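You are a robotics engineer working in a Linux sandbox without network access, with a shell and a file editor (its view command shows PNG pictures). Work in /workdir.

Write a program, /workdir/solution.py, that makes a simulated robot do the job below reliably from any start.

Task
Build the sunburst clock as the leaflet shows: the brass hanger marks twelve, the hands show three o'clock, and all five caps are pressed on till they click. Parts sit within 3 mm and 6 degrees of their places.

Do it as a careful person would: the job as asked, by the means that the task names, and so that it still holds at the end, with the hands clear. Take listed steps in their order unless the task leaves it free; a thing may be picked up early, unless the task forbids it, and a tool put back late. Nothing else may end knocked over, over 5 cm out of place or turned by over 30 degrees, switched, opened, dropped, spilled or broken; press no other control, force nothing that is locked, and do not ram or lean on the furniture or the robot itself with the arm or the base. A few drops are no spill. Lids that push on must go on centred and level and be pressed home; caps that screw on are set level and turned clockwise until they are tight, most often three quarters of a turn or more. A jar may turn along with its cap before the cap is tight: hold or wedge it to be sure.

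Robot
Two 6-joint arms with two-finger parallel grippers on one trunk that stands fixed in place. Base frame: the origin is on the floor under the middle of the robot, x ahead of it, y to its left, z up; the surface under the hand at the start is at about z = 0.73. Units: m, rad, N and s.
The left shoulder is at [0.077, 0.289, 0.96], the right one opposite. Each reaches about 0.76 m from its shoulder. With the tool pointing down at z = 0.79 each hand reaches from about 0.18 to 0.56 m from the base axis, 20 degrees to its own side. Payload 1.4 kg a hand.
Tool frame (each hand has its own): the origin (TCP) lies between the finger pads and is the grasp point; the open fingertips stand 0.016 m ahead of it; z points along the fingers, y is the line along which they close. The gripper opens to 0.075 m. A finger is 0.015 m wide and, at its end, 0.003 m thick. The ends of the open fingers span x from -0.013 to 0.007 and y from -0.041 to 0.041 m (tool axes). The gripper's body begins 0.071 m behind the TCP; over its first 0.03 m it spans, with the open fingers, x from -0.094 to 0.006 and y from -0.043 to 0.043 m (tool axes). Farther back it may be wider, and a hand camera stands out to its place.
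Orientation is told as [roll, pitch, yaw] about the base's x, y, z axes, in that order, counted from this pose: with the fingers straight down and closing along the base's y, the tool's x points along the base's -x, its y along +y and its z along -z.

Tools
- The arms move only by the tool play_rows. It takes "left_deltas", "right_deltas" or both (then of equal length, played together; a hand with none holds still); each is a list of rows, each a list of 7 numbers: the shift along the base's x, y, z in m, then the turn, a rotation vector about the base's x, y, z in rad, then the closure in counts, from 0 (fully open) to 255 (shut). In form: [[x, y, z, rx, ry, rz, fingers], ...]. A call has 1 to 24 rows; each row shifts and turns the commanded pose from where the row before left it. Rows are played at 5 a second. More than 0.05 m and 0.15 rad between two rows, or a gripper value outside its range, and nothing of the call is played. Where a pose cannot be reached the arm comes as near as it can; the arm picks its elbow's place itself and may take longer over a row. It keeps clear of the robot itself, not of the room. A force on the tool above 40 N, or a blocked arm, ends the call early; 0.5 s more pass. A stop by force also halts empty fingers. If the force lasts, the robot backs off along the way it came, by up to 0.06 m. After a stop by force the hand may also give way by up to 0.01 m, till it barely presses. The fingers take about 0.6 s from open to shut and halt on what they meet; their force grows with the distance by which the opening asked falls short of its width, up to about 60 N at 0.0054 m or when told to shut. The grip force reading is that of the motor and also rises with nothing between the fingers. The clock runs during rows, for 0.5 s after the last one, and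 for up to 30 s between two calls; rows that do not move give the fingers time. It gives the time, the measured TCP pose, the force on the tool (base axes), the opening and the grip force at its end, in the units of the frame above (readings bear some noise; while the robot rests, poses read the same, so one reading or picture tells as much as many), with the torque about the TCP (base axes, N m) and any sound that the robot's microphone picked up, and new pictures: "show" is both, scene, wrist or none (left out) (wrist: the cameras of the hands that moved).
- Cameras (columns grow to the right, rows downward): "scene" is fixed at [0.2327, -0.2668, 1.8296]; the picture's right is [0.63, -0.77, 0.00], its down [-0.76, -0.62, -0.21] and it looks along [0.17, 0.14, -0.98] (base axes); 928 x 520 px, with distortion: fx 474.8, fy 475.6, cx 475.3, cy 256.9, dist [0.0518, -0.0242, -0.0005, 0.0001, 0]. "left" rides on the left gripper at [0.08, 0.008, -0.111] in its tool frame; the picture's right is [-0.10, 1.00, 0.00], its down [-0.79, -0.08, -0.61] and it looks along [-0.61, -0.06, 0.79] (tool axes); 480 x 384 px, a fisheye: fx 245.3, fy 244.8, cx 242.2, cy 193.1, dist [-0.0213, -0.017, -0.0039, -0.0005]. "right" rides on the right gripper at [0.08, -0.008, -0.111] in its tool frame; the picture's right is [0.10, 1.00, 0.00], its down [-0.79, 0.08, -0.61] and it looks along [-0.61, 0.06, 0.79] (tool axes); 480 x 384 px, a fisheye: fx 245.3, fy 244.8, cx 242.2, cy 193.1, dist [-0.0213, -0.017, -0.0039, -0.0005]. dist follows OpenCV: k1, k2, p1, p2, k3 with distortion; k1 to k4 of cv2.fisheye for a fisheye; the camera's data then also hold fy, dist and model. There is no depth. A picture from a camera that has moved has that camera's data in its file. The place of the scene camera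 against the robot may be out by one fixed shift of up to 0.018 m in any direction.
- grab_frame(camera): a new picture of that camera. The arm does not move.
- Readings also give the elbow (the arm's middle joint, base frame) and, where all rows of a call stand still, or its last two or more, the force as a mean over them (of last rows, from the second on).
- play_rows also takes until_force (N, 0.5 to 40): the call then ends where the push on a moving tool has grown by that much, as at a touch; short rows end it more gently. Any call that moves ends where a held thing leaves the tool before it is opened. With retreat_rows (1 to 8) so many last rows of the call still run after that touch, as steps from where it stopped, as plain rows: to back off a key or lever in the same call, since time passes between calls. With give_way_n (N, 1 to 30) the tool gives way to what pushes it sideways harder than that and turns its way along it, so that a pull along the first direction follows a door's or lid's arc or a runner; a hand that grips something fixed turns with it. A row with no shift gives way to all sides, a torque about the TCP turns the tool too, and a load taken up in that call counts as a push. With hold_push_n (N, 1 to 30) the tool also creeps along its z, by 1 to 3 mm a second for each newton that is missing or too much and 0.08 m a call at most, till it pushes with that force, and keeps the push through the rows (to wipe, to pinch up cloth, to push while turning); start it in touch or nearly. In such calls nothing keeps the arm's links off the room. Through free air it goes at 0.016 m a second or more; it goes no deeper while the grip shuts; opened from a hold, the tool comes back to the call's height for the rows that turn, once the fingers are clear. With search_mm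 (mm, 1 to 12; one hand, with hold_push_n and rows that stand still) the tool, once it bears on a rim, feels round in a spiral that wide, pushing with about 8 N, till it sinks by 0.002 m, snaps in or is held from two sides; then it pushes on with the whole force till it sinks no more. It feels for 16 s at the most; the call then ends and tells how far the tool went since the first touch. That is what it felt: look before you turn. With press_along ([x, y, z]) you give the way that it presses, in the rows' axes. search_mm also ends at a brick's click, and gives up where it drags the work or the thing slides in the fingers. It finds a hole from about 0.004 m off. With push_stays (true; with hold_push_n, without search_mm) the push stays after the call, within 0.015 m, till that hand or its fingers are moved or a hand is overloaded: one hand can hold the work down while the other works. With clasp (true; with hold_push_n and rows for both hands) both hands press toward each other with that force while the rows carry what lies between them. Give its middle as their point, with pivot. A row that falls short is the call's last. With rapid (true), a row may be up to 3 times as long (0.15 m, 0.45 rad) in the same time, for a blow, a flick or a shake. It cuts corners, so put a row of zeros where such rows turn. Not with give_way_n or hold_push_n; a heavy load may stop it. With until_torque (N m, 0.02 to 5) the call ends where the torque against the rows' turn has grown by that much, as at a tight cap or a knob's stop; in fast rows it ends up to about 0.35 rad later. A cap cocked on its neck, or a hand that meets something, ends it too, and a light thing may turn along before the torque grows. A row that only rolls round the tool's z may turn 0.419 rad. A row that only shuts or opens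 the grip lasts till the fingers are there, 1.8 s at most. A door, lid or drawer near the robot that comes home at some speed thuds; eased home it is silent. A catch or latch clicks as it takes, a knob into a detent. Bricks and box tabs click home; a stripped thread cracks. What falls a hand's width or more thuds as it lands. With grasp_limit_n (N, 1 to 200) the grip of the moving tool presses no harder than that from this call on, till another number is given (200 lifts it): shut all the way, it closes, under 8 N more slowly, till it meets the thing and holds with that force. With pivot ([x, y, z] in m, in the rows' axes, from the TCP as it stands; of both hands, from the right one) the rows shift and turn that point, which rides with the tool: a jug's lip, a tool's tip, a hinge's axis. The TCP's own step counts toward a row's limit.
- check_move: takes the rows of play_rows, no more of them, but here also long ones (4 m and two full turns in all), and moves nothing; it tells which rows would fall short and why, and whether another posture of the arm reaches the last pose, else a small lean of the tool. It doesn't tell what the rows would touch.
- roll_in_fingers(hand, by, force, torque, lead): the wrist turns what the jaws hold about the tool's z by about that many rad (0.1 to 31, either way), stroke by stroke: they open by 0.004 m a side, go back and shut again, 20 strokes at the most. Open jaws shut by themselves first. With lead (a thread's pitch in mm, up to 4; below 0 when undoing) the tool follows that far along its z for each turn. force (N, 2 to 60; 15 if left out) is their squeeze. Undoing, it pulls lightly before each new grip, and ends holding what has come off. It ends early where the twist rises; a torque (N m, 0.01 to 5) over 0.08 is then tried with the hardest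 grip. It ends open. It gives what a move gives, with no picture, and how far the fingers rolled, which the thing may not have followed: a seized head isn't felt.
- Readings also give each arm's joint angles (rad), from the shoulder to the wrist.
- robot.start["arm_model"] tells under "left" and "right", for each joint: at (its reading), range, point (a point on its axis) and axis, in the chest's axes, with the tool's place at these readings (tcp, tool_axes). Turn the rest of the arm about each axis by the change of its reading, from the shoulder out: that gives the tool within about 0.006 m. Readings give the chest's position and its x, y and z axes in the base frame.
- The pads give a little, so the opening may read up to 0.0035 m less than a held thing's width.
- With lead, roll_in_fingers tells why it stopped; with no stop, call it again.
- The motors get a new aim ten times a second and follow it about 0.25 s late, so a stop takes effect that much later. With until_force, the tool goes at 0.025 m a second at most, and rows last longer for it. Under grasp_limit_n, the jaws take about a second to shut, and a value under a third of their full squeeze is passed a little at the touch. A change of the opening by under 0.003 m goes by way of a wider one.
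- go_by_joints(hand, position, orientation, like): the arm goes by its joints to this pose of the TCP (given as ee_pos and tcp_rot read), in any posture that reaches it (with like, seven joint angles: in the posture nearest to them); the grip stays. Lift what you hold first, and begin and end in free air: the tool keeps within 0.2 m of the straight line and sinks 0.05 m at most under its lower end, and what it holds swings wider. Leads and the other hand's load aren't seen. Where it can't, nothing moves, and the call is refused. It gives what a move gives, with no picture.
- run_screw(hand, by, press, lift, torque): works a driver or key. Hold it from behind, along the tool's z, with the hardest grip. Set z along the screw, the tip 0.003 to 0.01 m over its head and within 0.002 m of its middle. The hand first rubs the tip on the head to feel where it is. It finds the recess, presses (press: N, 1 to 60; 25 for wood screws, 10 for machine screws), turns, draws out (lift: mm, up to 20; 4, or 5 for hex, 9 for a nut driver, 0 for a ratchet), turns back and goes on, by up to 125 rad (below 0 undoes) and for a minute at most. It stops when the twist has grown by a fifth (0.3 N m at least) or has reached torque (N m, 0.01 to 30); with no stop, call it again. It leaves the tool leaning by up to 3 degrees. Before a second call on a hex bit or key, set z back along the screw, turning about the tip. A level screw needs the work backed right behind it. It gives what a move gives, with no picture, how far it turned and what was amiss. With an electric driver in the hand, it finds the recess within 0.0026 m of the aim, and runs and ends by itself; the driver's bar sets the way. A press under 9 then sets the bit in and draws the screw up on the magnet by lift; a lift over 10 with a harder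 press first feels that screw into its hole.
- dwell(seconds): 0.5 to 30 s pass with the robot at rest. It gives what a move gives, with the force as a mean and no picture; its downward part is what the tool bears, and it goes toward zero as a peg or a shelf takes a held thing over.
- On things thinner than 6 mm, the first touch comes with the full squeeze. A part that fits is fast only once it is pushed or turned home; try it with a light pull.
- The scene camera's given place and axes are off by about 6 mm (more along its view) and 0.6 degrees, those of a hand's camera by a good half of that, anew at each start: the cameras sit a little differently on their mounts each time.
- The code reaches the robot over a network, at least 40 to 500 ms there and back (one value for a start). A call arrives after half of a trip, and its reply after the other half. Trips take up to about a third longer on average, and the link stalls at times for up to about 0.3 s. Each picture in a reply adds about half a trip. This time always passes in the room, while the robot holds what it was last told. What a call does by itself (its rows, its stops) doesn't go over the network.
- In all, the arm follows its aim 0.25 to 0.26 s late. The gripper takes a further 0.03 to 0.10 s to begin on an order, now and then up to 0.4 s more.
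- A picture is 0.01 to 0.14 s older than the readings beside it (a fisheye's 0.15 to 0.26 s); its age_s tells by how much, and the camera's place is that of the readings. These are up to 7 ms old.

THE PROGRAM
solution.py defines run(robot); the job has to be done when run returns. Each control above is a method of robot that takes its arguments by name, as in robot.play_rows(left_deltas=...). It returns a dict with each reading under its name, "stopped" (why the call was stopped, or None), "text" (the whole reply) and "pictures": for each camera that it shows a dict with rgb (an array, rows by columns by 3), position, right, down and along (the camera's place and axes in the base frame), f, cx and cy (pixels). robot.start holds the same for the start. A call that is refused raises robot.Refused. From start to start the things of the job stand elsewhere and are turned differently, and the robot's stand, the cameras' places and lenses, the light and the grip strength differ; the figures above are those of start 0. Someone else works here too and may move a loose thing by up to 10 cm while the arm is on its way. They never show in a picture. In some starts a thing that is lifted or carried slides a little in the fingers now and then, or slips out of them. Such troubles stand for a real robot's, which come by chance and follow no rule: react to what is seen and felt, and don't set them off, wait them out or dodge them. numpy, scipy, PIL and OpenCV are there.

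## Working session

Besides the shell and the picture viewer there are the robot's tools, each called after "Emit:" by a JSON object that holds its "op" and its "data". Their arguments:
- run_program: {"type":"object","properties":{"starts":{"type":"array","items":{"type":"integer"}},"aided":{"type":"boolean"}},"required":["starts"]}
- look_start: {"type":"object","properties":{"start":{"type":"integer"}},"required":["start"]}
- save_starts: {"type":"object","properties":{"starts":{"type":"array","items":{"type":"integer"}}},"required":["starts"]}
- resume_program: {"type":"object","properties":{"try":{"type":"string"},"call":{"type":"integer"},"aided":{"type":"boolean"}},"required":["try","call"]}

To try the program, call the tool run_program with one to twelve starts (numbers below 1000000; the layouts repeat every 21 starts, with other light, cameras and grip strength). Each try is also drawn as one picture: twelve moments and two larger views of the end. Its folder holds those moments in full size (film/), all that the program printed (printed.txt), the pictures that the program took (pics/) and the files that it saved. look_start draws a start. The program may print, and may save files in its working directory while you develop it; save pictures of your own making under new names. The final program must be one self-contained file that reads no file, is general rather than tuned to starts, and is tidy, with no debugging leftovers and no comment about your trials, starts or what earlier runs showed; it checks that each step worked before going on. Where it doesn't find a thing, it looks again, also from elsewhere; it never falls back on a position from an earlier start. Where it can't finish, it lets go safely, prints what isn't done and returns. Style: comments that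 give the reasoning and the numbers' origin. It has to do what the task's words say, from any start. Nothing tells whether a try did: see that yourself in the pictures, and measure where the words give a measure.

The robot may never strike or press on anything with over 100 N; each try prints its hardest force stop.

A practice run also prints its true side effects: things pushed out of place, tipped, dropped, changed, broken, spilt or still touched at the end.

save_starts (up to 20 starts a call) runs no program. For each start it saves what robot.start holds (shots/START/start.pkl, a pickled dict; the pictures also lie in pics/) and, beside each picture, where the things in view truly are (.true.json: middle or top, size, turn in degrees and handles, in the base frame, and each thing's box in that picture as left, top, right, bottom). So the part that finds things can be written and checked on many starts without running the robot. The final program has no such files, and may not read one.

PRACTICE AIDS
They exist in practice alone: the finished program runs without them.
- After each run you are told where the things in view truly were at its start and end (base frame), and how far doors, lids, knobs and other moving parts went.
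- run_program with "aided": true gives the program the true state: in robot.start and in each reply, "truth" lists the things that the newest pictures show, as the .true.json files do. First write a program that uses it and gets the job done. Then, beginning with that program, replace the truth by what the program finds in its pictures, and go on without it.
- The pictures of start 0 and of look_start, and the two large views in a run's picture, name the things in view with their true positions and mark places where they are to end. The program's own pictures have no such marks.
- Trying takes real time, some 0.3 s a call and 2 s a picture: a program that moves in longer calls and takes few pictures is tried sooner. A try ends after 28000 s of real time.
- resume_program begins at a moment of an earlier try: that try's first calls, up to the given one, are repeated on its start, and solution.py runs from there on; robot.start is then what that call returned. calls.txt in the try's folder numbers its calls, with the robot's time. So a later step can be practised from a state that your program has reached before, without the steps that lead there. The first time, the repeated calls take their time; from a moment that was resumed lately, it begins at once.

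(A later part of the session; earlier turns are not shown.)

```bash
cd /workdir; ls -la . src exp runs; wc -l src/*.py
```

```text
.:
total 88
drwxr-xr-x  9 agent agent  4096 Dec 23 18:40 .
drwxr-xr-x 22 root  root   4096 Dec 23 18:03 ..
drwxr-xr-x  2 agent agent  4096 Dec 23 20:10 exp
drwxr-xr-x  2 agent agent  4096 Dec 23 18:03 pics
drwxr-xr-x 25 agent agent  4096 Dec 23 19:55 runs
drwxr-xr-x 42 agent agent  4096 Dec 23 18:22 shots
-rw-r--r--  1 agent agent 47966 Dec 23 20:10 solution.py
drwxr-xr-x  2 agent agent  4096 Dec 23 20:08 src
drwxr-xr-x  3 agent agent  4096 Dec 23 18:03 start0
drwxr-xr-x  2 agent agent  4096 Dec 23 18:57 view

exp:
total 266428
drwxr-xr-x 2 agent agent      4096 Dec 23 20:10 .
drwxr-xr-x 9 agent agent      4096 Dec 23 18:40 ..
-rw-r--r-- 1 agent agent      1323 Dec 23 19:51 a1.py
-rw-r--r-- 1 agent agent      1422 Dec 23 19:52 a2.py
-rw-r--r-- 1 agent agent      2445 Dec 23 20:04 a3.py
-rw-r--r-- 1 agent agent      1911 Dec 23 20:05 a4.py
-rw-r--r-- 1 agent agent 132999620 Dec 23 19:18 ba.pkl
-rw-r--r-- 1 agent agent      3657 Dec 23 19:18 ba.py
-rw-r--r-- 1 agent agent      2229 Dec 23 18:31 ba1.py
-rwxr-xr-x 1 agent agent       200 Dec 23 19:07 build.sh
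-rw-r--r-- 1 agent agent 139635355 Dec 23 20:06 c1.pkl
-rw-r--r-- 1 agent agent      1791 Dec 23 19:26 c1.py
-rw-r--r-- 1 agent agent      1050 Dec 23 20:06 c2.py
-rw-r--r-- 1 agent agent      2581 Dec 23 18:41 cal1.py
-rw-r--r-- 1 agent agent      4059 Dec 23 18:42 cal2.py
-rw-r--r-- 1 agent agent      4050 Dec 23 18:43 cal3.py
-rw-r--r-- 1 agent agent       677 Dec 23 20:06 d1.py
-rw-r--r-- 1 agent agent      1271 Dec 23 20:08 d2.py
-rw-r--r-- 1 agent agent      1277 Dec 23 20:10 d3.py
-rw-r--r-- 1 agent agent      2933 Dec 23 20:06 dv.py
-rw-r--r-- 1 agent agent      1829 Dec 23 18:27 e1.py
-rw-r--r-- 1 agent agent      1376 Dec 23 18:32 e2.py
-rw-r--r-- 1 agent agent      3295 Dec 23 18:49 e3.py
-rw-r--r-- 1 agent agent      1800 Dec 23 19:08 e4.py
-rw-r--r-- 1 agent agent      1260 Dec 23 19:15 f1.py
-rw-r--r-- 1 agent agent      2863 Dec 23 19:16 f2.py
-rw-r--r-- 1 agent agent      2451 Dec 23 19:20 k4.py
-rw-r--r-- 1 agent agent      1854 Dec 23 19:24 k5.py
-rw-r--r-- 1 agent agent      1323 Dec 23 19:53 k6.py
-rw-r--r-- 1 agent agent      1351 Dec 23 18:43 kin1.py
-rw-r--r-- 1 agent agent       810 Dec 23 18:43 kin2.py
-rw-r--r-- 1 agent agent      2057 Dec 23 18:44 kin3.py
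-rw-r--r-- 1 agent agent      4771 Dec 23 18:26 lib0.py
-rw-r--r-- 1 agent agent       691 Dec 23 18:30 mont.py
-rw-r--r-- 1 agent agent      1343 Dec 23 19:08 rec.py
-rw-r--r-- 1 agent agent      1209 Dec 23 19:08 rp.py
-rw-r--r-- 1 agent agent       542 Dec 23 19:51 sh.py
-rw-r--r-- 1 agent agent       867 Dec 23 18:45 st1.py
-rw-r--r-- 1 agent agent       228 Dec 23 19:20 t1.py
-rw-r--r-- 1 agent agent       769 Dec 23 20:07 t2.py
-rw-r--r-- 1 agent agent       317 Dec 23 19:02 tr.py
-rw-r--r-- 1 agent agent      5403 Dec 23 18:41 vis0.py
-rw-r--r-- 1 agent agent      2990 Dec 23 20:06 x0.py
-rw-r--r-- 1 agent agent      3718 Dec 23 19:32 x1.py
-rw-r--r-- 1 agent agent      2702 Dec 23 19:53 x2.py

runs:
total 100
drwxr-xr-x 25 agent agent 4096 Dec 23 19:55 .
drwxr-xr-x  9 agent agent 4096 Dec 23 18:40 ..
drwxr-xr-x  3 agent agent 4096 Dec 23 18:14 002_start1
drwxr-xr-x  4 agent agent 4096 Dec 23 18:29 004_start7
drwxr-xr-x  4 agent agent 4096 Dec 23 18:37 005_start1
drwxr-xr-x  4 agent agent 4096 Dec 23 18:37 005_start2
drwxr-xr-x  4 agent agent 4096 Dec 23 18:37 005_start3
drwxr-xr-x  4 agent agent 4096 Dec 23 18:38 005_start4
drwxr-xr-x  4 agent agent 4096 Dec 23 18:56 006_start4
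drwxr-xr-x  4 agent agent 4096 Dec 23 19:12 007_start10
drwxr-xr-x  4 agent agent 4096 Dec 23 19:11 007_start12
drwxr-xr-x  4 agent agent 4096 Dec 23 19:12 007_start16
drwxr-xr-x  4 agent agent 4096 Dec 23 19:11 007_start18
drwxr-xr-x  4 agent agent 4096 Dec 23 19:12 007_start19
drwxr-xr-x  4 agent agent 4096 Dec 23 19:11 007_start2
drwxr-xr-x  4 agent agent 4096 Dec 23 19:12 007_start4
drwxr-xr-x  4 agent agent 4096 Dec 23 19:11 007_start5
drwxr-xr-x  4 agent agent 4096 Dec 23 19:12 007_start7
drwxr-xr-x  4 agent agent 4096 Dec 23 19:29 008_start19
drwxr-xr-x  4 agent agent 4096 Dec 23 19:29 008_start5
drwxr-xr-x  4 agent agent 4096 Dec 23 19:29 008_start6
drwxr-xr-x  4 agent agent 4096 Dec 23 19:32 009_start5
drwxr-xr-x  4 agent agent 4096 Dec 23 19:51 010_start5
drwxr-xr-x  4 agent agent 4096 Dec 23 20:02 011_start5
drwxr-xr-x  4 agent agent 4096 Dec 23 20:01 011_start9

src:
total 72
drwxr-xr-x 2 agent agent  4096 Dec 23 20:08 .
drwxr-xr-x 9 agent agent  4096 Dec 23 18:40 ..
-rw-r--r-- 1 agent agent  2061 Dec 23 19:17 10_geometry.py
-rw-r--r-- 1 agent agent  2730 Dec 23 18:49 20_kinematics.py
-rw-r--r-- 1 agent agent  4186 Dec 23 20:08 30_shapes.py
-rw-r--r-- 1 agent agent  4933 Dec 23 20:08 35_models.py
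-rw-r--r-- 1 agent agent  6992 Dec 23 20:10 40_vision.py
-rw-r--r-- 1 agent agent  7687 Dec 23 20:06 45_calibration.py
-rw-r--r-- 1 agent agent 13222 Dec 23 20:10 50_world.py
-rw-r--r-- 1 agent agent  6155 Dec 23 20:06 60_arm.py
   84 src/10_geometry.py
   54 src/20_kinematics.py
   93 src/30_shapes.py
  102 src/35_models.py
  126 src/40_vision.py
  147 src/45_calibration.py
  237 src/50_world.py
  118 src/60_arm.py
  961 total
```

```bash
cd /workdir; cat src/00*.py src/10*.py src/20*.py src/30*.py src/35*.py
```

```text
from collections import namedtuple

import cv2
import numpy as np
from scipy.optimize import least_squares
from scipy.spatial import ConvexHull
from scipy.spatial.transform import Rotation

MM = 0.001
DEG = np.pi / 180


# ---------------------------------------------------------------- rigid motions (4 x 4, or stacks of them)

def spin(axis, angle):
    angle = np.asarray(angle, float)
    T = np.zeros(angle.shape + (4, 4)) + np.eye(4)
    i, j = (axis + 1) % 3, (axis + 2) % 3
    T[..., i, i] = T[..., j, j] = np.cos(angle)
    T[..., j, i] = np.sin(angle)
    T[..., i, j] = -np.sin(angle)
    return T


def rx(angle):
    return spin(0, angle)


def ry(angle):
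    return spin(1, angle)


def rz(angle):
    return spin(2, angle)


def shift(x=0.0, y=0.0, z=0.0):
    xyz = np.stack(np.broadcast_arrays(x, y, z), -1)
    T = np.zeros(xyz.shape[:-1] + (4, 4)) + np.eye(4)
    T[..., :3, 3] = xyz
    return T


def inverse(T):
    return np.linalg.inv(T)


def apply(T, points):
    return points @ np.swapaxes(T[..., :3, :3], -1, -2) + T[..., None, :3, 3] if np.ndim(points) > 1 \
        else T[..., :3, :3] @ points + T[..., :3, 3]


def nudge(T, step):
    """T shifted by step[:3] and turned about its own origin by step[3:], both in the outer axes."""
    out = T.copy()
    out[:3, :3] = cv2.Rodrigues(np.asarray(step[3:], float))[0] @ T[:3, :3]
    out[:3, 3] += step[:3]
    return out


def difference(A, B):
    """The step for which nudge(B, step) is A."""
    turn = Rotation.from_matrix(A[..., :3, :3] @ np.swapaxes(B[..., :3, :3], -1, -2)).as_rotvec()
    return np.concatenate([A[..., :3, 3] - B[..., :3, 3], turn], -1)


def wrap(angle, period=2 * np.pi):
    return (angle + period / 2) % period - period / 2


def heading(T):
    return np.arctan2(T[..., 1, 0], T[..., 0, 0])


def slope(T):
    """Angle between the z axis of T and the vertical."""
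    return np.arccos(np.clip(T[..., 2, 2], -1, 1))


def norm(v):
    return np.linalg.norm(v, axis=-1)


DOWN = ry(np.pi)  # the tool with its fingers straight down, closing along y


# ---------------------------------------------------------------- kinematics

class Chain:
    """Closed-form kinematics of one arm, with its sizes taken from robot.start["arm_model"].

    Joints: azimuth, shoulder, elbow (0 when stretched), wrist pitch, wrist side, roll.
    """

    def __init__(self, start, side):
        model = start["arm_model"][side]
        real = [0, 1, 3, 4, 5, 6]
        point = np.array(model["point"])[real] + start["chest position"]
        axis = np.array(model["axis"])[real]
        tool = shift(*(np.array(model["tcp"]) + start["chest position"]))
        tool[:3, :3] = np.array(model["tool_axes"]).T
        # The side and roll axes cross in the wrist's middle.
        wrist = point[5] + axis[5] * ((point[4] - point[5]) @ axis[5])
        self.root = np.r_[point[0, :2], point[1, 2]]
        self.offset = norm(point[1] - self.root)
        self.links = norm(np.diff([point[1], point[2], point[3], wrist], axis=0))
        self.tcp = -apply(inverse(tool), wrist)
        at = self.joints(tool)
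        spare = np.array(model["range"])[real] - np.array(model["at"])[real, None]
        half = np.diff(spare)[:, 0] / 2
        self.low = np.r_[-2.0, at[1], 0.0, at[3], -half[4:]] + spare[:, 0] * [0, 1, 0, 1, 0, 0]
        self.high = np.r_[2.0, at[1:4] + spare[1:4, 1], half[4:]]

    def pose(self, q):
        q = np.moveaxis(q, -1, 0)
        T = shift(*self.root) @ rz(q[0]) @ shift(self.offset)
        for angle, length in zip(q[1:4], self.links):
            T = T @ ry(angle) @ shift(z=length)
        return T @ rx(q[4]) @ rz(q[5]) @ shift(*self.tcp)

    def joints(self, T):
        """Elbow-up joint angles; out of reach the elbow comes out below 0."""
        wrist = apply(T, -self.tcp) - self.root
        azimuth = np.arctan2(wrist[..., 1], wrist[..., 0])
        R = rz(-azimuth) @ T
        pitch = np.arctan2(R[..., 0, 2], R[..., 2, 2]) % (2 * np.pi)
        a, b, c = self.links
        r = np.hypot(wrist[..., 0], wrist[..., 1]) - self.offset - c * np.sin(pitch)
        z = wrist[..., 2] - c * np.cos(pitch)
        cosine = (r * r + z * z - a * a - b * b) / (2 * a * b)
        elbow = np.where(cosine > 1, 1 - cosine, np.arccos(np.clip(cosine, -1, 1)))
        shoulder = np.arctan2(r, z) - np.arctan2(b * np.sin(elbow), a + b * np.cos(elbow))
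        return np.stack([azimuth, shoulder, elbow, pitch - shoulder - elbow,
                         -np.arcsin(np.clip(R[..., 1, 2], -1, 1)), np.arctan2(R[..., 1, 0], R[..., 1, 1])], -1)

    def margin(self, q):
        """Least distance of a joint from its limits; the elbow is kept a further 0.2 rad off the stretched arm."""
        return np.minimum(q - self.low - [0, 0, 0.2, 0, 0, 0], self.high - q).min(-1)


# ---------------------------------------------------------------- shapes

def unit(v):
    return v / np.maximum(norm(v), 1e-12)[..., None]


def circle(radius, count):
    angle = np.arange(count) * 2 * np.pi / count
    return radius * np.stack([np.cos(angle), np.sin(angle)], -1)


def at_height(outline, z):
    return np.c_[outline, np.full(len(outline), z)]


class Shape:
    """Points along the edges that a camera sees of a thing, and the convex solids that it fills.

    An edge row holds the point, the edge's direction, the normals of its two faces, and its kind:
    1 for a ridge, -1 for a groove, 0 where the surface is smooth and only shows as an outline.
    """

    def __init__(self, edges, solids):
        self.edges, self.solids = edges, solids
        self.planes = [np.unique(ConvexHull(solid).equations.round(7), axis=0) for solid in solids]

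    def __add__(self, other):
        return Shape(np.vstack([self.edges, other.edges]), self.solids + other.solids)

    def moved(self, T):
        turned = (self.edges[:, 3:12].reshape(-1, 3) @ T[:3, :3].T).reshape(-1, 9)
        edges = np.c_[apply(T, self.edges[:, :3]), turned, self.edges[:, 12]]
        return Shape(edges, [apply(T, solid) for solid in self.solids])

    def top(self, points):
        """Height of the solids' top over points in the plane; -1 beside them."""
        result = np.full(len(points), -1.0)
        for planes in self.planes:
            up = planes[:, 2] > 0
            z = -(points @ planes[:, :2].T + planes[:, 3]) / np.where(up, planes[:, 2], planes[:, 2] - 1e-9)
            top = z[:, up].min(1)
            result = np.where(top >= z[:, ~up].max(1), np.maximum(top, result), result)
        return result

    def hides(self, eye, points):
        """Which points lie behind a solid as seen from the eye; the last 1 mm of each ray is left out."""
        hidden = np.zeros(len(points), bool)
        rays = points - eye
        end = 1 - MM / norm(rays)
        for planes in self.planes:
            rate = rays @ planes[:, :3].T + 1e-12
            crossing = -(planes[:, :3] @ eye + planes[:, 3]) / rate
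            enter = np.where(rate < 0, crossing, 0).max(1)
            hidden |= enter < np.minimum(np.where(rate > 0, crossing, 1).min(1), end)
        return hidden


def loft(rings, spacing, solid=True):
    """The surface through rings of points (each anticlockwise, the lowest first), closed at both ends."""
    rings = np.array(rings, float)
    middles = np.broadcast_to(rings.mean(1, keepdims=True), rings.shape)
    grid = np.concatenate([middles[:1], rings, middles[-1:]])
    after = np.roll(grid, -1, 1)
    normal = unit(np.cross(after[1:] - grid[:-1], grid[1:] - after[:-1]))
    start = np.concatenate([rings, rings[:-1]]).reshape(-1, 3)
    end = np.concatenate([after[1:-1], rings[1:]]).reshape(-1, 3)
    right = np.concatenate([normal[:-1], normal[1:-1]]).reshape(-1, 3)
    left = np.concatenate([normal[1:], np.roll(normal[1:-1], 1, 1)]).reshape(-1, 3)
    along = unit(end - start)
    kind = np.sign((np.cross(left, right) * along).sum(1)) * ((left * right).sum(1) < 0.6)
    count = np.maximum(1, np.round(norm(end - start) / spacing)).astype(int)
    edge = np.repeat(np.arange(len(count)), count)
    part = np.concatenate([(np.arange(n) + 0.5) / n for n in count])[:, None]
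    points = start[edge] + part * (end - start)[edge]
    return Shape(np.c_[points, along[edge], left[edge], right[edge], kind[edge]], [rings.reshape(-1, 3)] * solid)


def prism(outline, bottom, top, spacing=3 * MM):
    return loft([at_height(outline, bottom), at_height(outline, top)], spacing)


def lathe(profile, count, spacing=2 * MM, solid=True):
    """A turned part; the profile lists radius and height in mm."""
    return loft([at_height(circle(r * MM / np.cos(np.pi / count), count), z * MM) for r, z in profile], spacing, solid)


def bore(radius, top):
    """The upper edge of a hole (mm)."""
    edges = lathe([(radius + 1, top), (radius, top), (radius, top - 5)], 12, solid=False).edges
    return Shape(edges[(edges[:, 12] == 1) & (edges[:, 2] > (top - 0.1) * MM)
                       & (norm(edges[:, :2]) < (radius + 0.5) * MM)], [])


# ---------------------------------------------------------------- the kit and the gripper
# Sizes were measured from pictures. Heights on the base count from the top of the board that it stands on;
# the frame of a part has its origin at the part's underside.

TABLE = 0.730
BOARD_TOP = TABLE + 9 * MM
BOARD_LOW, BOARD_HIGH = np.array([-137.7, -399.5]) * MM, np.array([160.8, 399.5]) * MM  # corners, from the base's middle
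BASE_RADIUS = 111.7 * MM
FLOOR, RIM_TOP, SHORT_PIN, TALL_PIN, ARBOR_TOP = np.array([21.0, 26.8, 27.3, 40.3, 68.4]) * MM
PIN_CIRCLE = 80 * MM
WEDGE_TIP, WEDGE_END, WEDGE_GAP, WEDGE_THICK = np.array([16.6, 99.6, 0.33, 13.05]) * MM


def rectangle(low, high):
    return np.array([low, (high[0], low[1]), high, (low[0], high[1])])


def hour_frame(hour):
    """In the base's frame x points to twelve, and the hours run clockwise."""
    return rz(-hour * np.pi / 6)


def wedge_half_width(radius):
    return radius * np.tan(np.pi / 12) - WEDGE_GAP


def wedge_shape():
    """A twelfth of the dial along x, with its origin at the pin hole."""
    arc = np.linspace(-1, 1, 9) * (np.pi / 12 - WEDGE_GAP / WEDGE_END)
    tip = wedge_half_width(WEDGE_TIP)
    outline = np.vstack([(WEDGE_TIP, -tip), WEDGE_END * np.c_[np.cos(arc), np.sin(arc)], (WEDGE_TIP, tip)])
    return prism(outline - (PIN_CIRCLE, 0), 0, WEDGE_THICK)


def hand_shape(widest, half_width, tip):
    """A clock hand along x (sizes in mm): the hub, and the blade and the tail at the hub's foot."""
    blade = prism(np.array([(10.4, -3.3), (widest, -half_width), (tip, 0), (widest, half_width), (10.4, 3.3)]) * MM, 0, 2 * MM)
    tail = prism(np.array([(-26, -6), (-10.4, -3.8), (-10.4, 3.8), (-26, 6)]) * MM, 0, 2 * MM)
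    return lathe([(11, 0), (11, 9)], 24) + bore(3.1, 9) + blade + tail


def base_shape():
    rings = lathe([(111.7, 0), (111.7, 26.8), (101.1, 26.8), (101.1, 21)], 96, 8 * MM, solid=False)
    rings = Shape(rings.edges, [np.vstack([at_height(circle(BASE_RADIUS, 24), z) for z in (0, FLOOR - MM)])])
    return rings + lathe([(14.7, 21), (14.7, 32.2)], 24, 4 * MM) + lathe([(2.7, 32.2), (2.7, 68.4)], 12, 3 * MM)


def pins_shape():
    pins = [lathe([(2.5, FLOOR / MM), (2.5, (SHORT_PIN if hour % 3 else TALL_PIN) / MM)], 10, 4 * MM, solid=False)
            .moved(hour_frame(hour) @ shift(PIN_CIRCLE)) for hour in range(12)]
    return sum(pins[1:], pins[0])


class Kind:
    """A kind of part. Its tint is that of its top against the board's: log red/green, blue/green and brightness."""

    def __init__(self, name, count, shape, tint, tint_sigma):
        self.name, self.count, self.shape, self.tint = name, count, shape, (tint, tint_sigma)
        self.height = max(solid[:, 2].max() for solid in shape.solids)
        self.is_wedge, self.is_round = name.endswith("wedge"), name in ("cap", "rosette")
        grid = np.mgrid[-72:73:1.5, -30:31:1.5].reshape(2, -1).T * MM
        self.footprint = grid[shape.top(grid) > 0]
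        self.middle = self.footprint.mean(0)
        self.radius = norm(self.footprint - self.middle).max()


PADAUK = Kind("padauk wedge", 4, wedge_shape() + bore(3, WEDGE_THICK / MM), (0.70, -0.16, -0.6), (0.1, 0.06, 0.35))
MAPLE = Kind("maple wedge", 4, wedge_shape(), (0.115, -0.15, 0.44), (0.03, 0.03, 0.14))
WALNUT = Kind("walnut wedge", 4, wedge_shape(), (0.26, -0.12, -0.7), (0.05, 0.045, 0.25))
ROSETTE = Kind("rosette", 1, lathe([(25, 0), (25, 10)], 48, 3 * MM) + bore(3.1, 10), (0.45, -0.33, -0.25), (0.06, 0.06, 0.25))
HOUR_HAND = Kind("hour hand", 1, hand_shape(36, 6.5, 52), (0.06, 0.03, -0.85), (0.05, 0.06, 0.3))
MINUTE_HAND = Kind("minute hand", 1, hand_shape(54, 4.5, 71), *HOUR_HAND.tint)
CAP = Kind("cap", 5, lathe([(7.5, 0), (7.5, 8.6), (6.6, 10.6), (4.2, 11.6), (0.5, 12)], 20, 1.5 * MM),
           (0.31, -0.72, -0.45), (0.09, 0.2, 0.4))
KINDS = [PADAUK, MAPLE, WALNUT, ROSETTE, HOUR_HAND, MINUTE_HAND, CAP]


def board_shape():
    edges = prism(rectangle(BOARD_LOW, BOARD_HIGH), TABLE - BOARD_TOP, 0, 10 * MM).edges
    return Shape(edges[edges[:, 2] > -MM], [])


# A finger in the tool's frame, in mm: z, front edge x, inner face and outer face y (from the opening's edge).
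FINGER = np.array([(16, -5.2, 0.15, 2.5), (4.4, -15.8, 0.15, 4.7), (-10, -28.7, 0.9, 7.2), (-22.6, -42, 2.2, 12.2),
                   (-40, -70, 2.6, 19.6), (-54, -96, 2.4, 24), (-63, -96, 2.4, 23)]) * MM
FINGER_BACK = 7 * MM
FINGER_TIP = FINGER[0, 0]


def finger_rings(width, side):
    rings = [at_height(rectangle((front, width / 2 + inner), (FINGER_BACK, width / 2 + outer)), z)
             for z, front, inner, outer in FINGER[::-1]]
    return np.array(rings)[:, ::side] * (1, side, 1)


def fingertips_shape(width):
    """Only the outline of the fingers' ends: against the table it is sharp in any light."""
    edges = np.vstack([loft(finger_rings(width, side), 1.5 * MM).edges for side in (1, -1)])
    edges[:, 12] = 0
    return Shape(edges[edges[:, 2] > -30 * MM], [])cat: 'src/00*.py': No such file or directory
```

```bash
cd /workdir; cat src/40*.py src/45*.py
```

```text
# ---------------------------------------------------------------- pictures

class View:
    """One picture of a hand's fisheye camera; `pose` is the best estimate of where it was taken."""

    def __init__(self, picture, q, width):
        self.lens, self.q, self.width = picture, q, width
        self.rgb = picture["rgb"]
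        self.centre = np.array([picture["cx"], picture["cy"]])
        self.focal = np.array([picture["f"], picture["fy"]])
        self.pose, self.white = np.eye(4), 1
        self.free = np.ones(self.rgb.shape[:2], bool)

    def to_pixels(self, local):
        off_axis = np.hypot(local[..., 0], local[..., 1]) + 1e-12
        angle = np.arctan2(off_axis, local[..., 2])
        bent = np.minimum(angle, 1.3)
        bent = angle * np.polyval(np.r_[self.lens["dist"][::-1], 1], bent * bent)
        return self.centre + self.focal * local[..., :2] * (bent / off_axis)[..., None]

    def project(self, points):
        return self.to_pixels((points - self.pose[:3, 3]) @ self.pose[:3, :3])

    def rays(self, pixels):
        """Directions in the camera's own frame."""
        plane = (pixels - self.centre) / self.focal
        angle = bent = norm(plane) + 1e-12
        for _ in range(6):
            angle = bent / np.polyval(np.r_[self.lens["dist"][::-1], 1], angle * angle)
        return np.c_[plane * (np.sin(angle) / bent)[:, None], np.cos(angle)]

    def mask_gripper(self, mount):
        """Leaves out the gripper, the picture's frame and the dark corners outside the lens circle."""
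        rows, columns = self.rgb.shape[:2]
        free = np.zeros((rows, columns), np.uint8)
        cv2.circle(free, tuple(self.centre.astype(int).tolist()), int(1.03 * self.focal[0]), 1, -1)
        free[[0, -1]] = free[:, [0, -1]] = 0
        rings = [finger_rings(self.width, side) for side in (1, -1)]
        pieces = [finger[i:i + 2] for finger in rings for i in range(len(FINGER) - 1)]
        half = self.width / 2 + FINGER[-1, 3]
        pieces += [prism(rectangle((-0.045, -half), (FINGER_BACK, half)), -0.068, -0.058).solids[0],
                   prism(rectangle((-0.09, -0.047), (FINGER_BACK, 0.047)), -0.16, -0.068).solids[0]]
        for piece in pieces:
            corners = piece.reshape(-1, 3)
            corners = np.vstack([corners, (corners + np.roll(corners, 1, 0)) / 2])
            pixels = self.to_pixels(apply(inverse(mount), corners))
            cv2.fillConvexPoly(free, cv2.convexHull(pixels.round().astype(np.int32)), 0)
        self.free = cv2.erode(free, np.ones((5, 5))) > 0

    def shows(self, pixels):
        column, row = np.moveaxis(np.clip(pixels.round().astype(int), 0, np.array(self.free.shape[::-1]) - 1), -1, 0)
        return self.free[row, column]

    def colours(self, pixels):
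        where = np.atleast_3d(pixels.T).T.astype(np.float32) if pixels.ndim == 2 else pixels.astype(np.float32)
        found = cv2.remap(self.rgb, where, None, cv2.INTER_CUBIC, borderMode=cv2.BORDER_REPLICATE)
        return found.reshape(pixels.shape[:-1] + (3,)).astype(np.float32)

    def outline(self, shape, pose, blockers=()):
        """Visible edge points of a shape at a pose: in space, in the picture, and the picture's normal there."""
        edges = shape.edges
        sight = apply(inverse(pose), self.pose[:3, 3]) - edges[:, :3]
        one, two = (sight * edges[:, 6:9]).sum(1) > 0, (sight * edges[:, 9:12]).sum(1) > 0
        edges = edges[np.choose(edges[:, 12].astype(int) + 1, [one & two, one != two, one | two])]
        points = apply(pose, edges[:, :3])
        pixels = self.project(points)
        along = self.project(points + 1e-4 * edges[:, 3:6] @ pose[:3, :3].T) - pixels
        # An edge that runs nearly along the line of sight has no direction in the picture.
        keep = self.shows(pixels) & (norm(along) * norm(points - self.pose[:3, 3]) > 0.25e-4 * self.focal[0])
        for other, place in blockers:
            back = inverse(place)
            keep[keep] = ~other.hides(apply(back, self.pose[:3, 3]), apply(back, points[keep]))
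        return points[keep], pixels[keep], unit(along[keep])[:, ::-1] * (1, -1)

    def steps(self, pixels, normals, reach):
        """Colour steps across each edge point within `reach` pixels: their offsets, and weights from 0 to 1."""
        offsets = np.arange(-reach - 1.5, reach + 1.51, 0.5)
        line = pixels[:, None] + offsets[:, None] * normals[:, None]
        sideways = normals[:, None, ::-1] * (1, -1)
        profile = sum(self.colours(line + k * sideways) for k in (-1, 0, 1)) / 3
        step = norm(profile[:, 4:] + profile[:, 3:-1] - profile[:, 1:-3] - profile[:, :-4]) / 3
        before, here, after = step[:, :-2], step[:, 1:-1], step[:, 2:]
        peak = (here > before) & (here >= after)
        fraction = np.where(peak, (before - after) / np.minimum(2 * (before + after - 2 * here), -1e-6), 0)
        # Grain makes steps of up to some 5 grey levels a pixel; a step of 10 counts half.
        return offsets[3:-3] + 0.5 * fraction, peak * here ** 2 / (here ** 2 + 10.0 ** 2)


Fit = namedtuple("Fit", "pose covariance support count")


def spread(*sigmas):
    return np.diag(np.square(np.hstack(sigmas)))


def fit_edges(view, shape, pose, covariance, blockers=(), start=None, reach=None):
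    """Moves a shape until its edges lie on colour steps, held back by a prior (pose, covariance).

    Each step near an edge point pulls with a Gaussian weight that narrows as the fit closes in, so that
    shadows and grain lose to the steps that agree with one another. The search starts as wide as the prior's
    three sigma (`reach`, in pixels), and `support` is the mean weight at its end.
    """
    prior, stiffness = pose, np.linalg.inv(covariance)
    pose = pose if start is None else start
    while True:
        points, pixels, normals = view.outline(shape, pose, blockers)
        if len(points) < 8:
            return Fit(prior, covariance, 0.0, 0)
        moved = view.project(points + 1e-5 * np.eye(3)[:, None]) - pixels
        gradient = (moved * normals).sum(2).T * 1e5
        jacobian = np.c_[gradient, np.cross(points - pose[:3, 3], gradient)]
        reach = reach or np.clip(3 * np.sqrt((jacobian @ covariance * jacobian).sum(1).mean()), 3, 14)
        offsets, weights = view.steps(pixels, normals, np.ceil(reach))
        so_far, step = difference(pose, prior), np.zeros(6)
        for width in np.geomspace(reach / 2, max(reach / 4, 0.5), 5):
            pull = weights * np.exp(-0.5 * ((offsets - (jacobian @ step)[:, None]) / width) ** 2)
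            total = pull.sum(1)
            trust = jacobian.T * (total / (total + 0.15) / (2 * width ** 2))
            information = trust @ jacobian + stiffness
            step = np.linalg.solve(information, trust @ ((pull * offsets).sum(1) / (total + 1e-9)) - stiffness @ so_far)
        pose = nudge(pose, step)
        if reach <= 2:
            return Fit(pose, np.linalg.inv(information), total.mean(), len(points))
        reach = max(0.65 * reach, 2)


# ---------------------------------------------------------------- calibration

class Calibration:
    """Where one hand and its camera truly are for given readings.

    The errors are a shift of the whole arm (3), an offset of each joint (6), the sag under gravity of joints two
    to five (4) and the lean of the trunk (2). A Kalman filter learns them from pictures of the board and the base.
    """

    # The readings are 2 to 6 degrees off, nearly all of it in the wrist; the usual sag was measured on the arm.
    USUAL = np.r_[0, 0, 0, 0, 0, 0.7, 0, 0, 0, 0.2, 1.45, 0.55, -1.8, 0, -0.7] * DEG
    SIGMA = np.r_[[8 * MM] * 3, np.array([0.7, 0.5, 0.4, 4, 3, 3, 0.4, 0.3, 0.3, 0.5, 0.15, 0.5]) * DEG]
    # What the calibration leaves over from one posture to the next.
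    PLAY = spread([0.8 * MM] * 3, [0.07 * DEG] * 3, [0.2 * DEG] * 3, [0] * 6)

    def __init__(self, chain, mount):
        self.chain, self.mount = chain, mount
        # With the tool straight ahead the fingertips are only millimetres off, whatever the offsets are.
        ahead = chain.joints(shift(*chain.root + (0.35, 0, 0)) @ DOWN)
        basis = np.eye(15)
        basis[:3, 3:] = -difference(self.tool(ahead, 1e-6 * basis[3:]), chain.pose(ahead))[:, :3].T * 1e6
        self.usual, self.basis = basis @ self.USUAL, basis * self.SIGMA
        self.errors, self.covariance = self.usual, self.basis @ self.basis.T

    def offsets(self, q, errors):
        """Each joint sags by its lever to the gripper's weight, counted from the lever of a middling posture."""
        pitches = np.cumsum(q[..., 1:4], -1)
        levers = np.cumsum((np.sin(pitches) * (self.chain.links + (0, 0, 0.08)))[..., ::-1], -1)[..., ::-1]
        loads = np.concatenate([levers / (0.4, 0.3, 0.15) - (1, 1, 0), -np.cos(pitches[..., 2:]) * np.sin(q[..., 4:5])], -1)
        return errors[..., 3:9] + (loads * errors[..., 9:13]) @ np.eye(6)[1:5]

    def footing(self, errors):
        return shift(*(errors[..., :3] + self.chain.root).T) @ rx(errors[..., 13]) @ ry(errors[..., 14]) \
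            @ shift(*-self.chain.root)

    def tool(self, q, errors=None):
        errors = self.errors if errors is None else errors
        return self.footing(errors) @ self.chain.pose(q + self.offsets(q, errors))

    def joints(self, T):
        """The readings at which the tool truly has the pose T."""
        q = true = self.chain.joints(inverse(self.footing(self.errors)) @ T)
        for _ in range(3):
            q = true - self.offsets(q, self.errors)
        return q

    def predict(self, view):
        view.pose = self.tool(view.q) @ self.mount

    def learn_mount(self, views):
        """The fingers are in every picture, and their outline places the camera against them."""
        covariance = spread([4 * MM] * 3, [0.25 * DEG] * 3)
        found = []
        for view in views:
            view.pose = self.mount
            found.append(fit_edges(view, fingertips_shape(view.width), np.eye(4), covariance))
        steps = np.array([difference(fit.pose, np.eye(4)) for fit in found])
        self.mount = inverse(nudge(np.eye(4), np.median(steps, 0))) @ self.mount

    def learn(self, view, shape, place, blockers=()):
        """Fits a shape that stands at a known place; corrects the view's pose by it and updates the errors."""
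        self.predict(view)
        seems = self.tool(view.q) @ inverse(self.tool(view.q, self.errors + 1e-6 * np.eye(15))) @ place
        jacobian = difference(seems, place).T * 1e6
        expected = jacobian @ (self.covariance + self.PLAY) @ jacobian.T
        fit = fit_edges(view, shape, place, expected, blockers)
        step = difference(fit.pose, place)
        # A weak or very surprising fit has caught the wrong edges (30 is far out for chi-square with 6 degrees).
        if fit.support < 0.38 or step @ np.linalg.solve(expected, step) > 30:
            return None
        gain = self.covariance @ jacobian.T @ np.linalg.inv(expected)
        self.errors = self.errors + gain @ step
        self.covariance = self.covariance - gain @ (expected - fit.covariance) @ gain.T
        view.pose = place @ inverse(fit.pose) @ view.pose
        return fit


def chroma(rgb):
    """Log ratios red/green and blue/green; they change little with the brightness."""
    level = np.log(np.asarray(rgb, np.float32) + 4)
    return level[..., [0, 2]] - level[..., 1:2]


def hit_level(origins, rays, z):
    return origins + rays * ((z - origins[..., 2]) / np.minimum(rays[..., 2], -0.05))[..., None]


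def board_depth(points):
    """How far points of the base's frame lie inside the board's edge (below 0 outside)."""
    return np.minimum(points[..., :2] - BOARD_LOW, BOARD_HIGH - points[..., :2]).min(-1)


def rough_calibration(calibration, views, board=None):
    """Brings an arm to within a few pixels by colour alone: the board is the one blue thing on a wooden table.

    Without a board's pose given, it is found and returned; the arm's own shift in x and y then counts as none.
    """
    pixels = np.mgrid[6:views[0].rgb.shape[1]:10, 6:views[0].rgb.shape[0]:10].reshape(2, -1).T.astype(float)
    index, rays, colours = [], [], []
    for i, view in enumerate(views):
        calibration.predict(view)
        seen = pixels[view.shows(pixels)]
        points = hit_level(view.pose[:3, 3], view.rays(seen) @ view.pose[:3, :3].T, BOARD_TOP)
        seen = seen[norm(points - view.pose[:3, 3]) < 0.5]
        index += [i] * len(seen)
        rays.append(view.rays(seen))
        colours.append(cv2.blur(view.rgb, (5, 5))[seen[:, 1].astype(int), seen[:, 0].astype(int)])
    rays, colours, q = np.vstack(rays), np.vstack(colours), np.array([view.q for view in views])
    redness = chroma(colours) @ (1, -1)
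    lit = colours[:, 1] > 70
    # Wood is some 0.4 redder than the board, and the leaflet's paper some 0.15.
    blue = lit & (redness < np.percentile(redness[lit], 12) + 0.11)

    def ground(errors):
        cameras = (calibration.tool(q, errors) @ calibration.mount)[index]
        return hit_level(cameras[:, :3, 3], np.einsum("nij,nj->ni", cameras[:, :3, :3], rays), BOARD_TOP)

    def misfit(points, place, scale):
        local = apply(inverse(place), points)
        inside = np.minimum(board_depth(local), norm(local[:, :2]) - BASE_RADIUS - 0.004)
        # Parts lie on the board, so a pixel that isn't blue there says less.
        wrong = np.maximum(0, np.where(blue, -inside, inside))
        return np.where(blue, 1, 0.7) * np.tanh(wrong / scale)

    free = [0, 1, 2, 6, 7, 8]
    if board is None:
        points = ground(calibration.errors)[::4]
        middle = np.median(ground(calibration.errors)[blue], 0)
        places = [shift(middle[0] + x, middle[1] + y, BOARD_TOP) @ rz(turn) for x in np.arange(-0.09, 0.1, 0.03)
                  for y in np.arange(-0.21, 0.22, 0.03) for turn in np.arange(-30, 31, 15) * DEG]
        depths = (board_depth(apply(inverse(place), points)) for place in places)
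        scores = [((depth > 0) & (norm(points[:, :2] - place[:2, 3]) > BASE_RADIUS)) @ (blue[::4] - 0.5)
                  for depth, place in zip(depths, places)]
        board, free = places[np.argmax(scores)], free[2:]

    def unpack(x):
        errors = calibration.usual + calibration.basis[:, free] @ x[:len(free)]
        return errors, board @ (shift(*x[4:6] * 0.05) @ rz(x[6] * 0.1) if len(x) > 6 else np.eye(4))

    x = np.zeros(6 if len(free) == 6 else 7)
    for scale in (0.04, 0.015, 0.006):
        x = least_squares(lambda x: np.r_[misfit(ground(unpack(x)[0]), unpack(x)[1], scale), 0.5 * x], x,
                          ftol=1e-3, diff_step=None, max_nfev=15).x
    calibration.errors, board = unpack(x)
    return board
```

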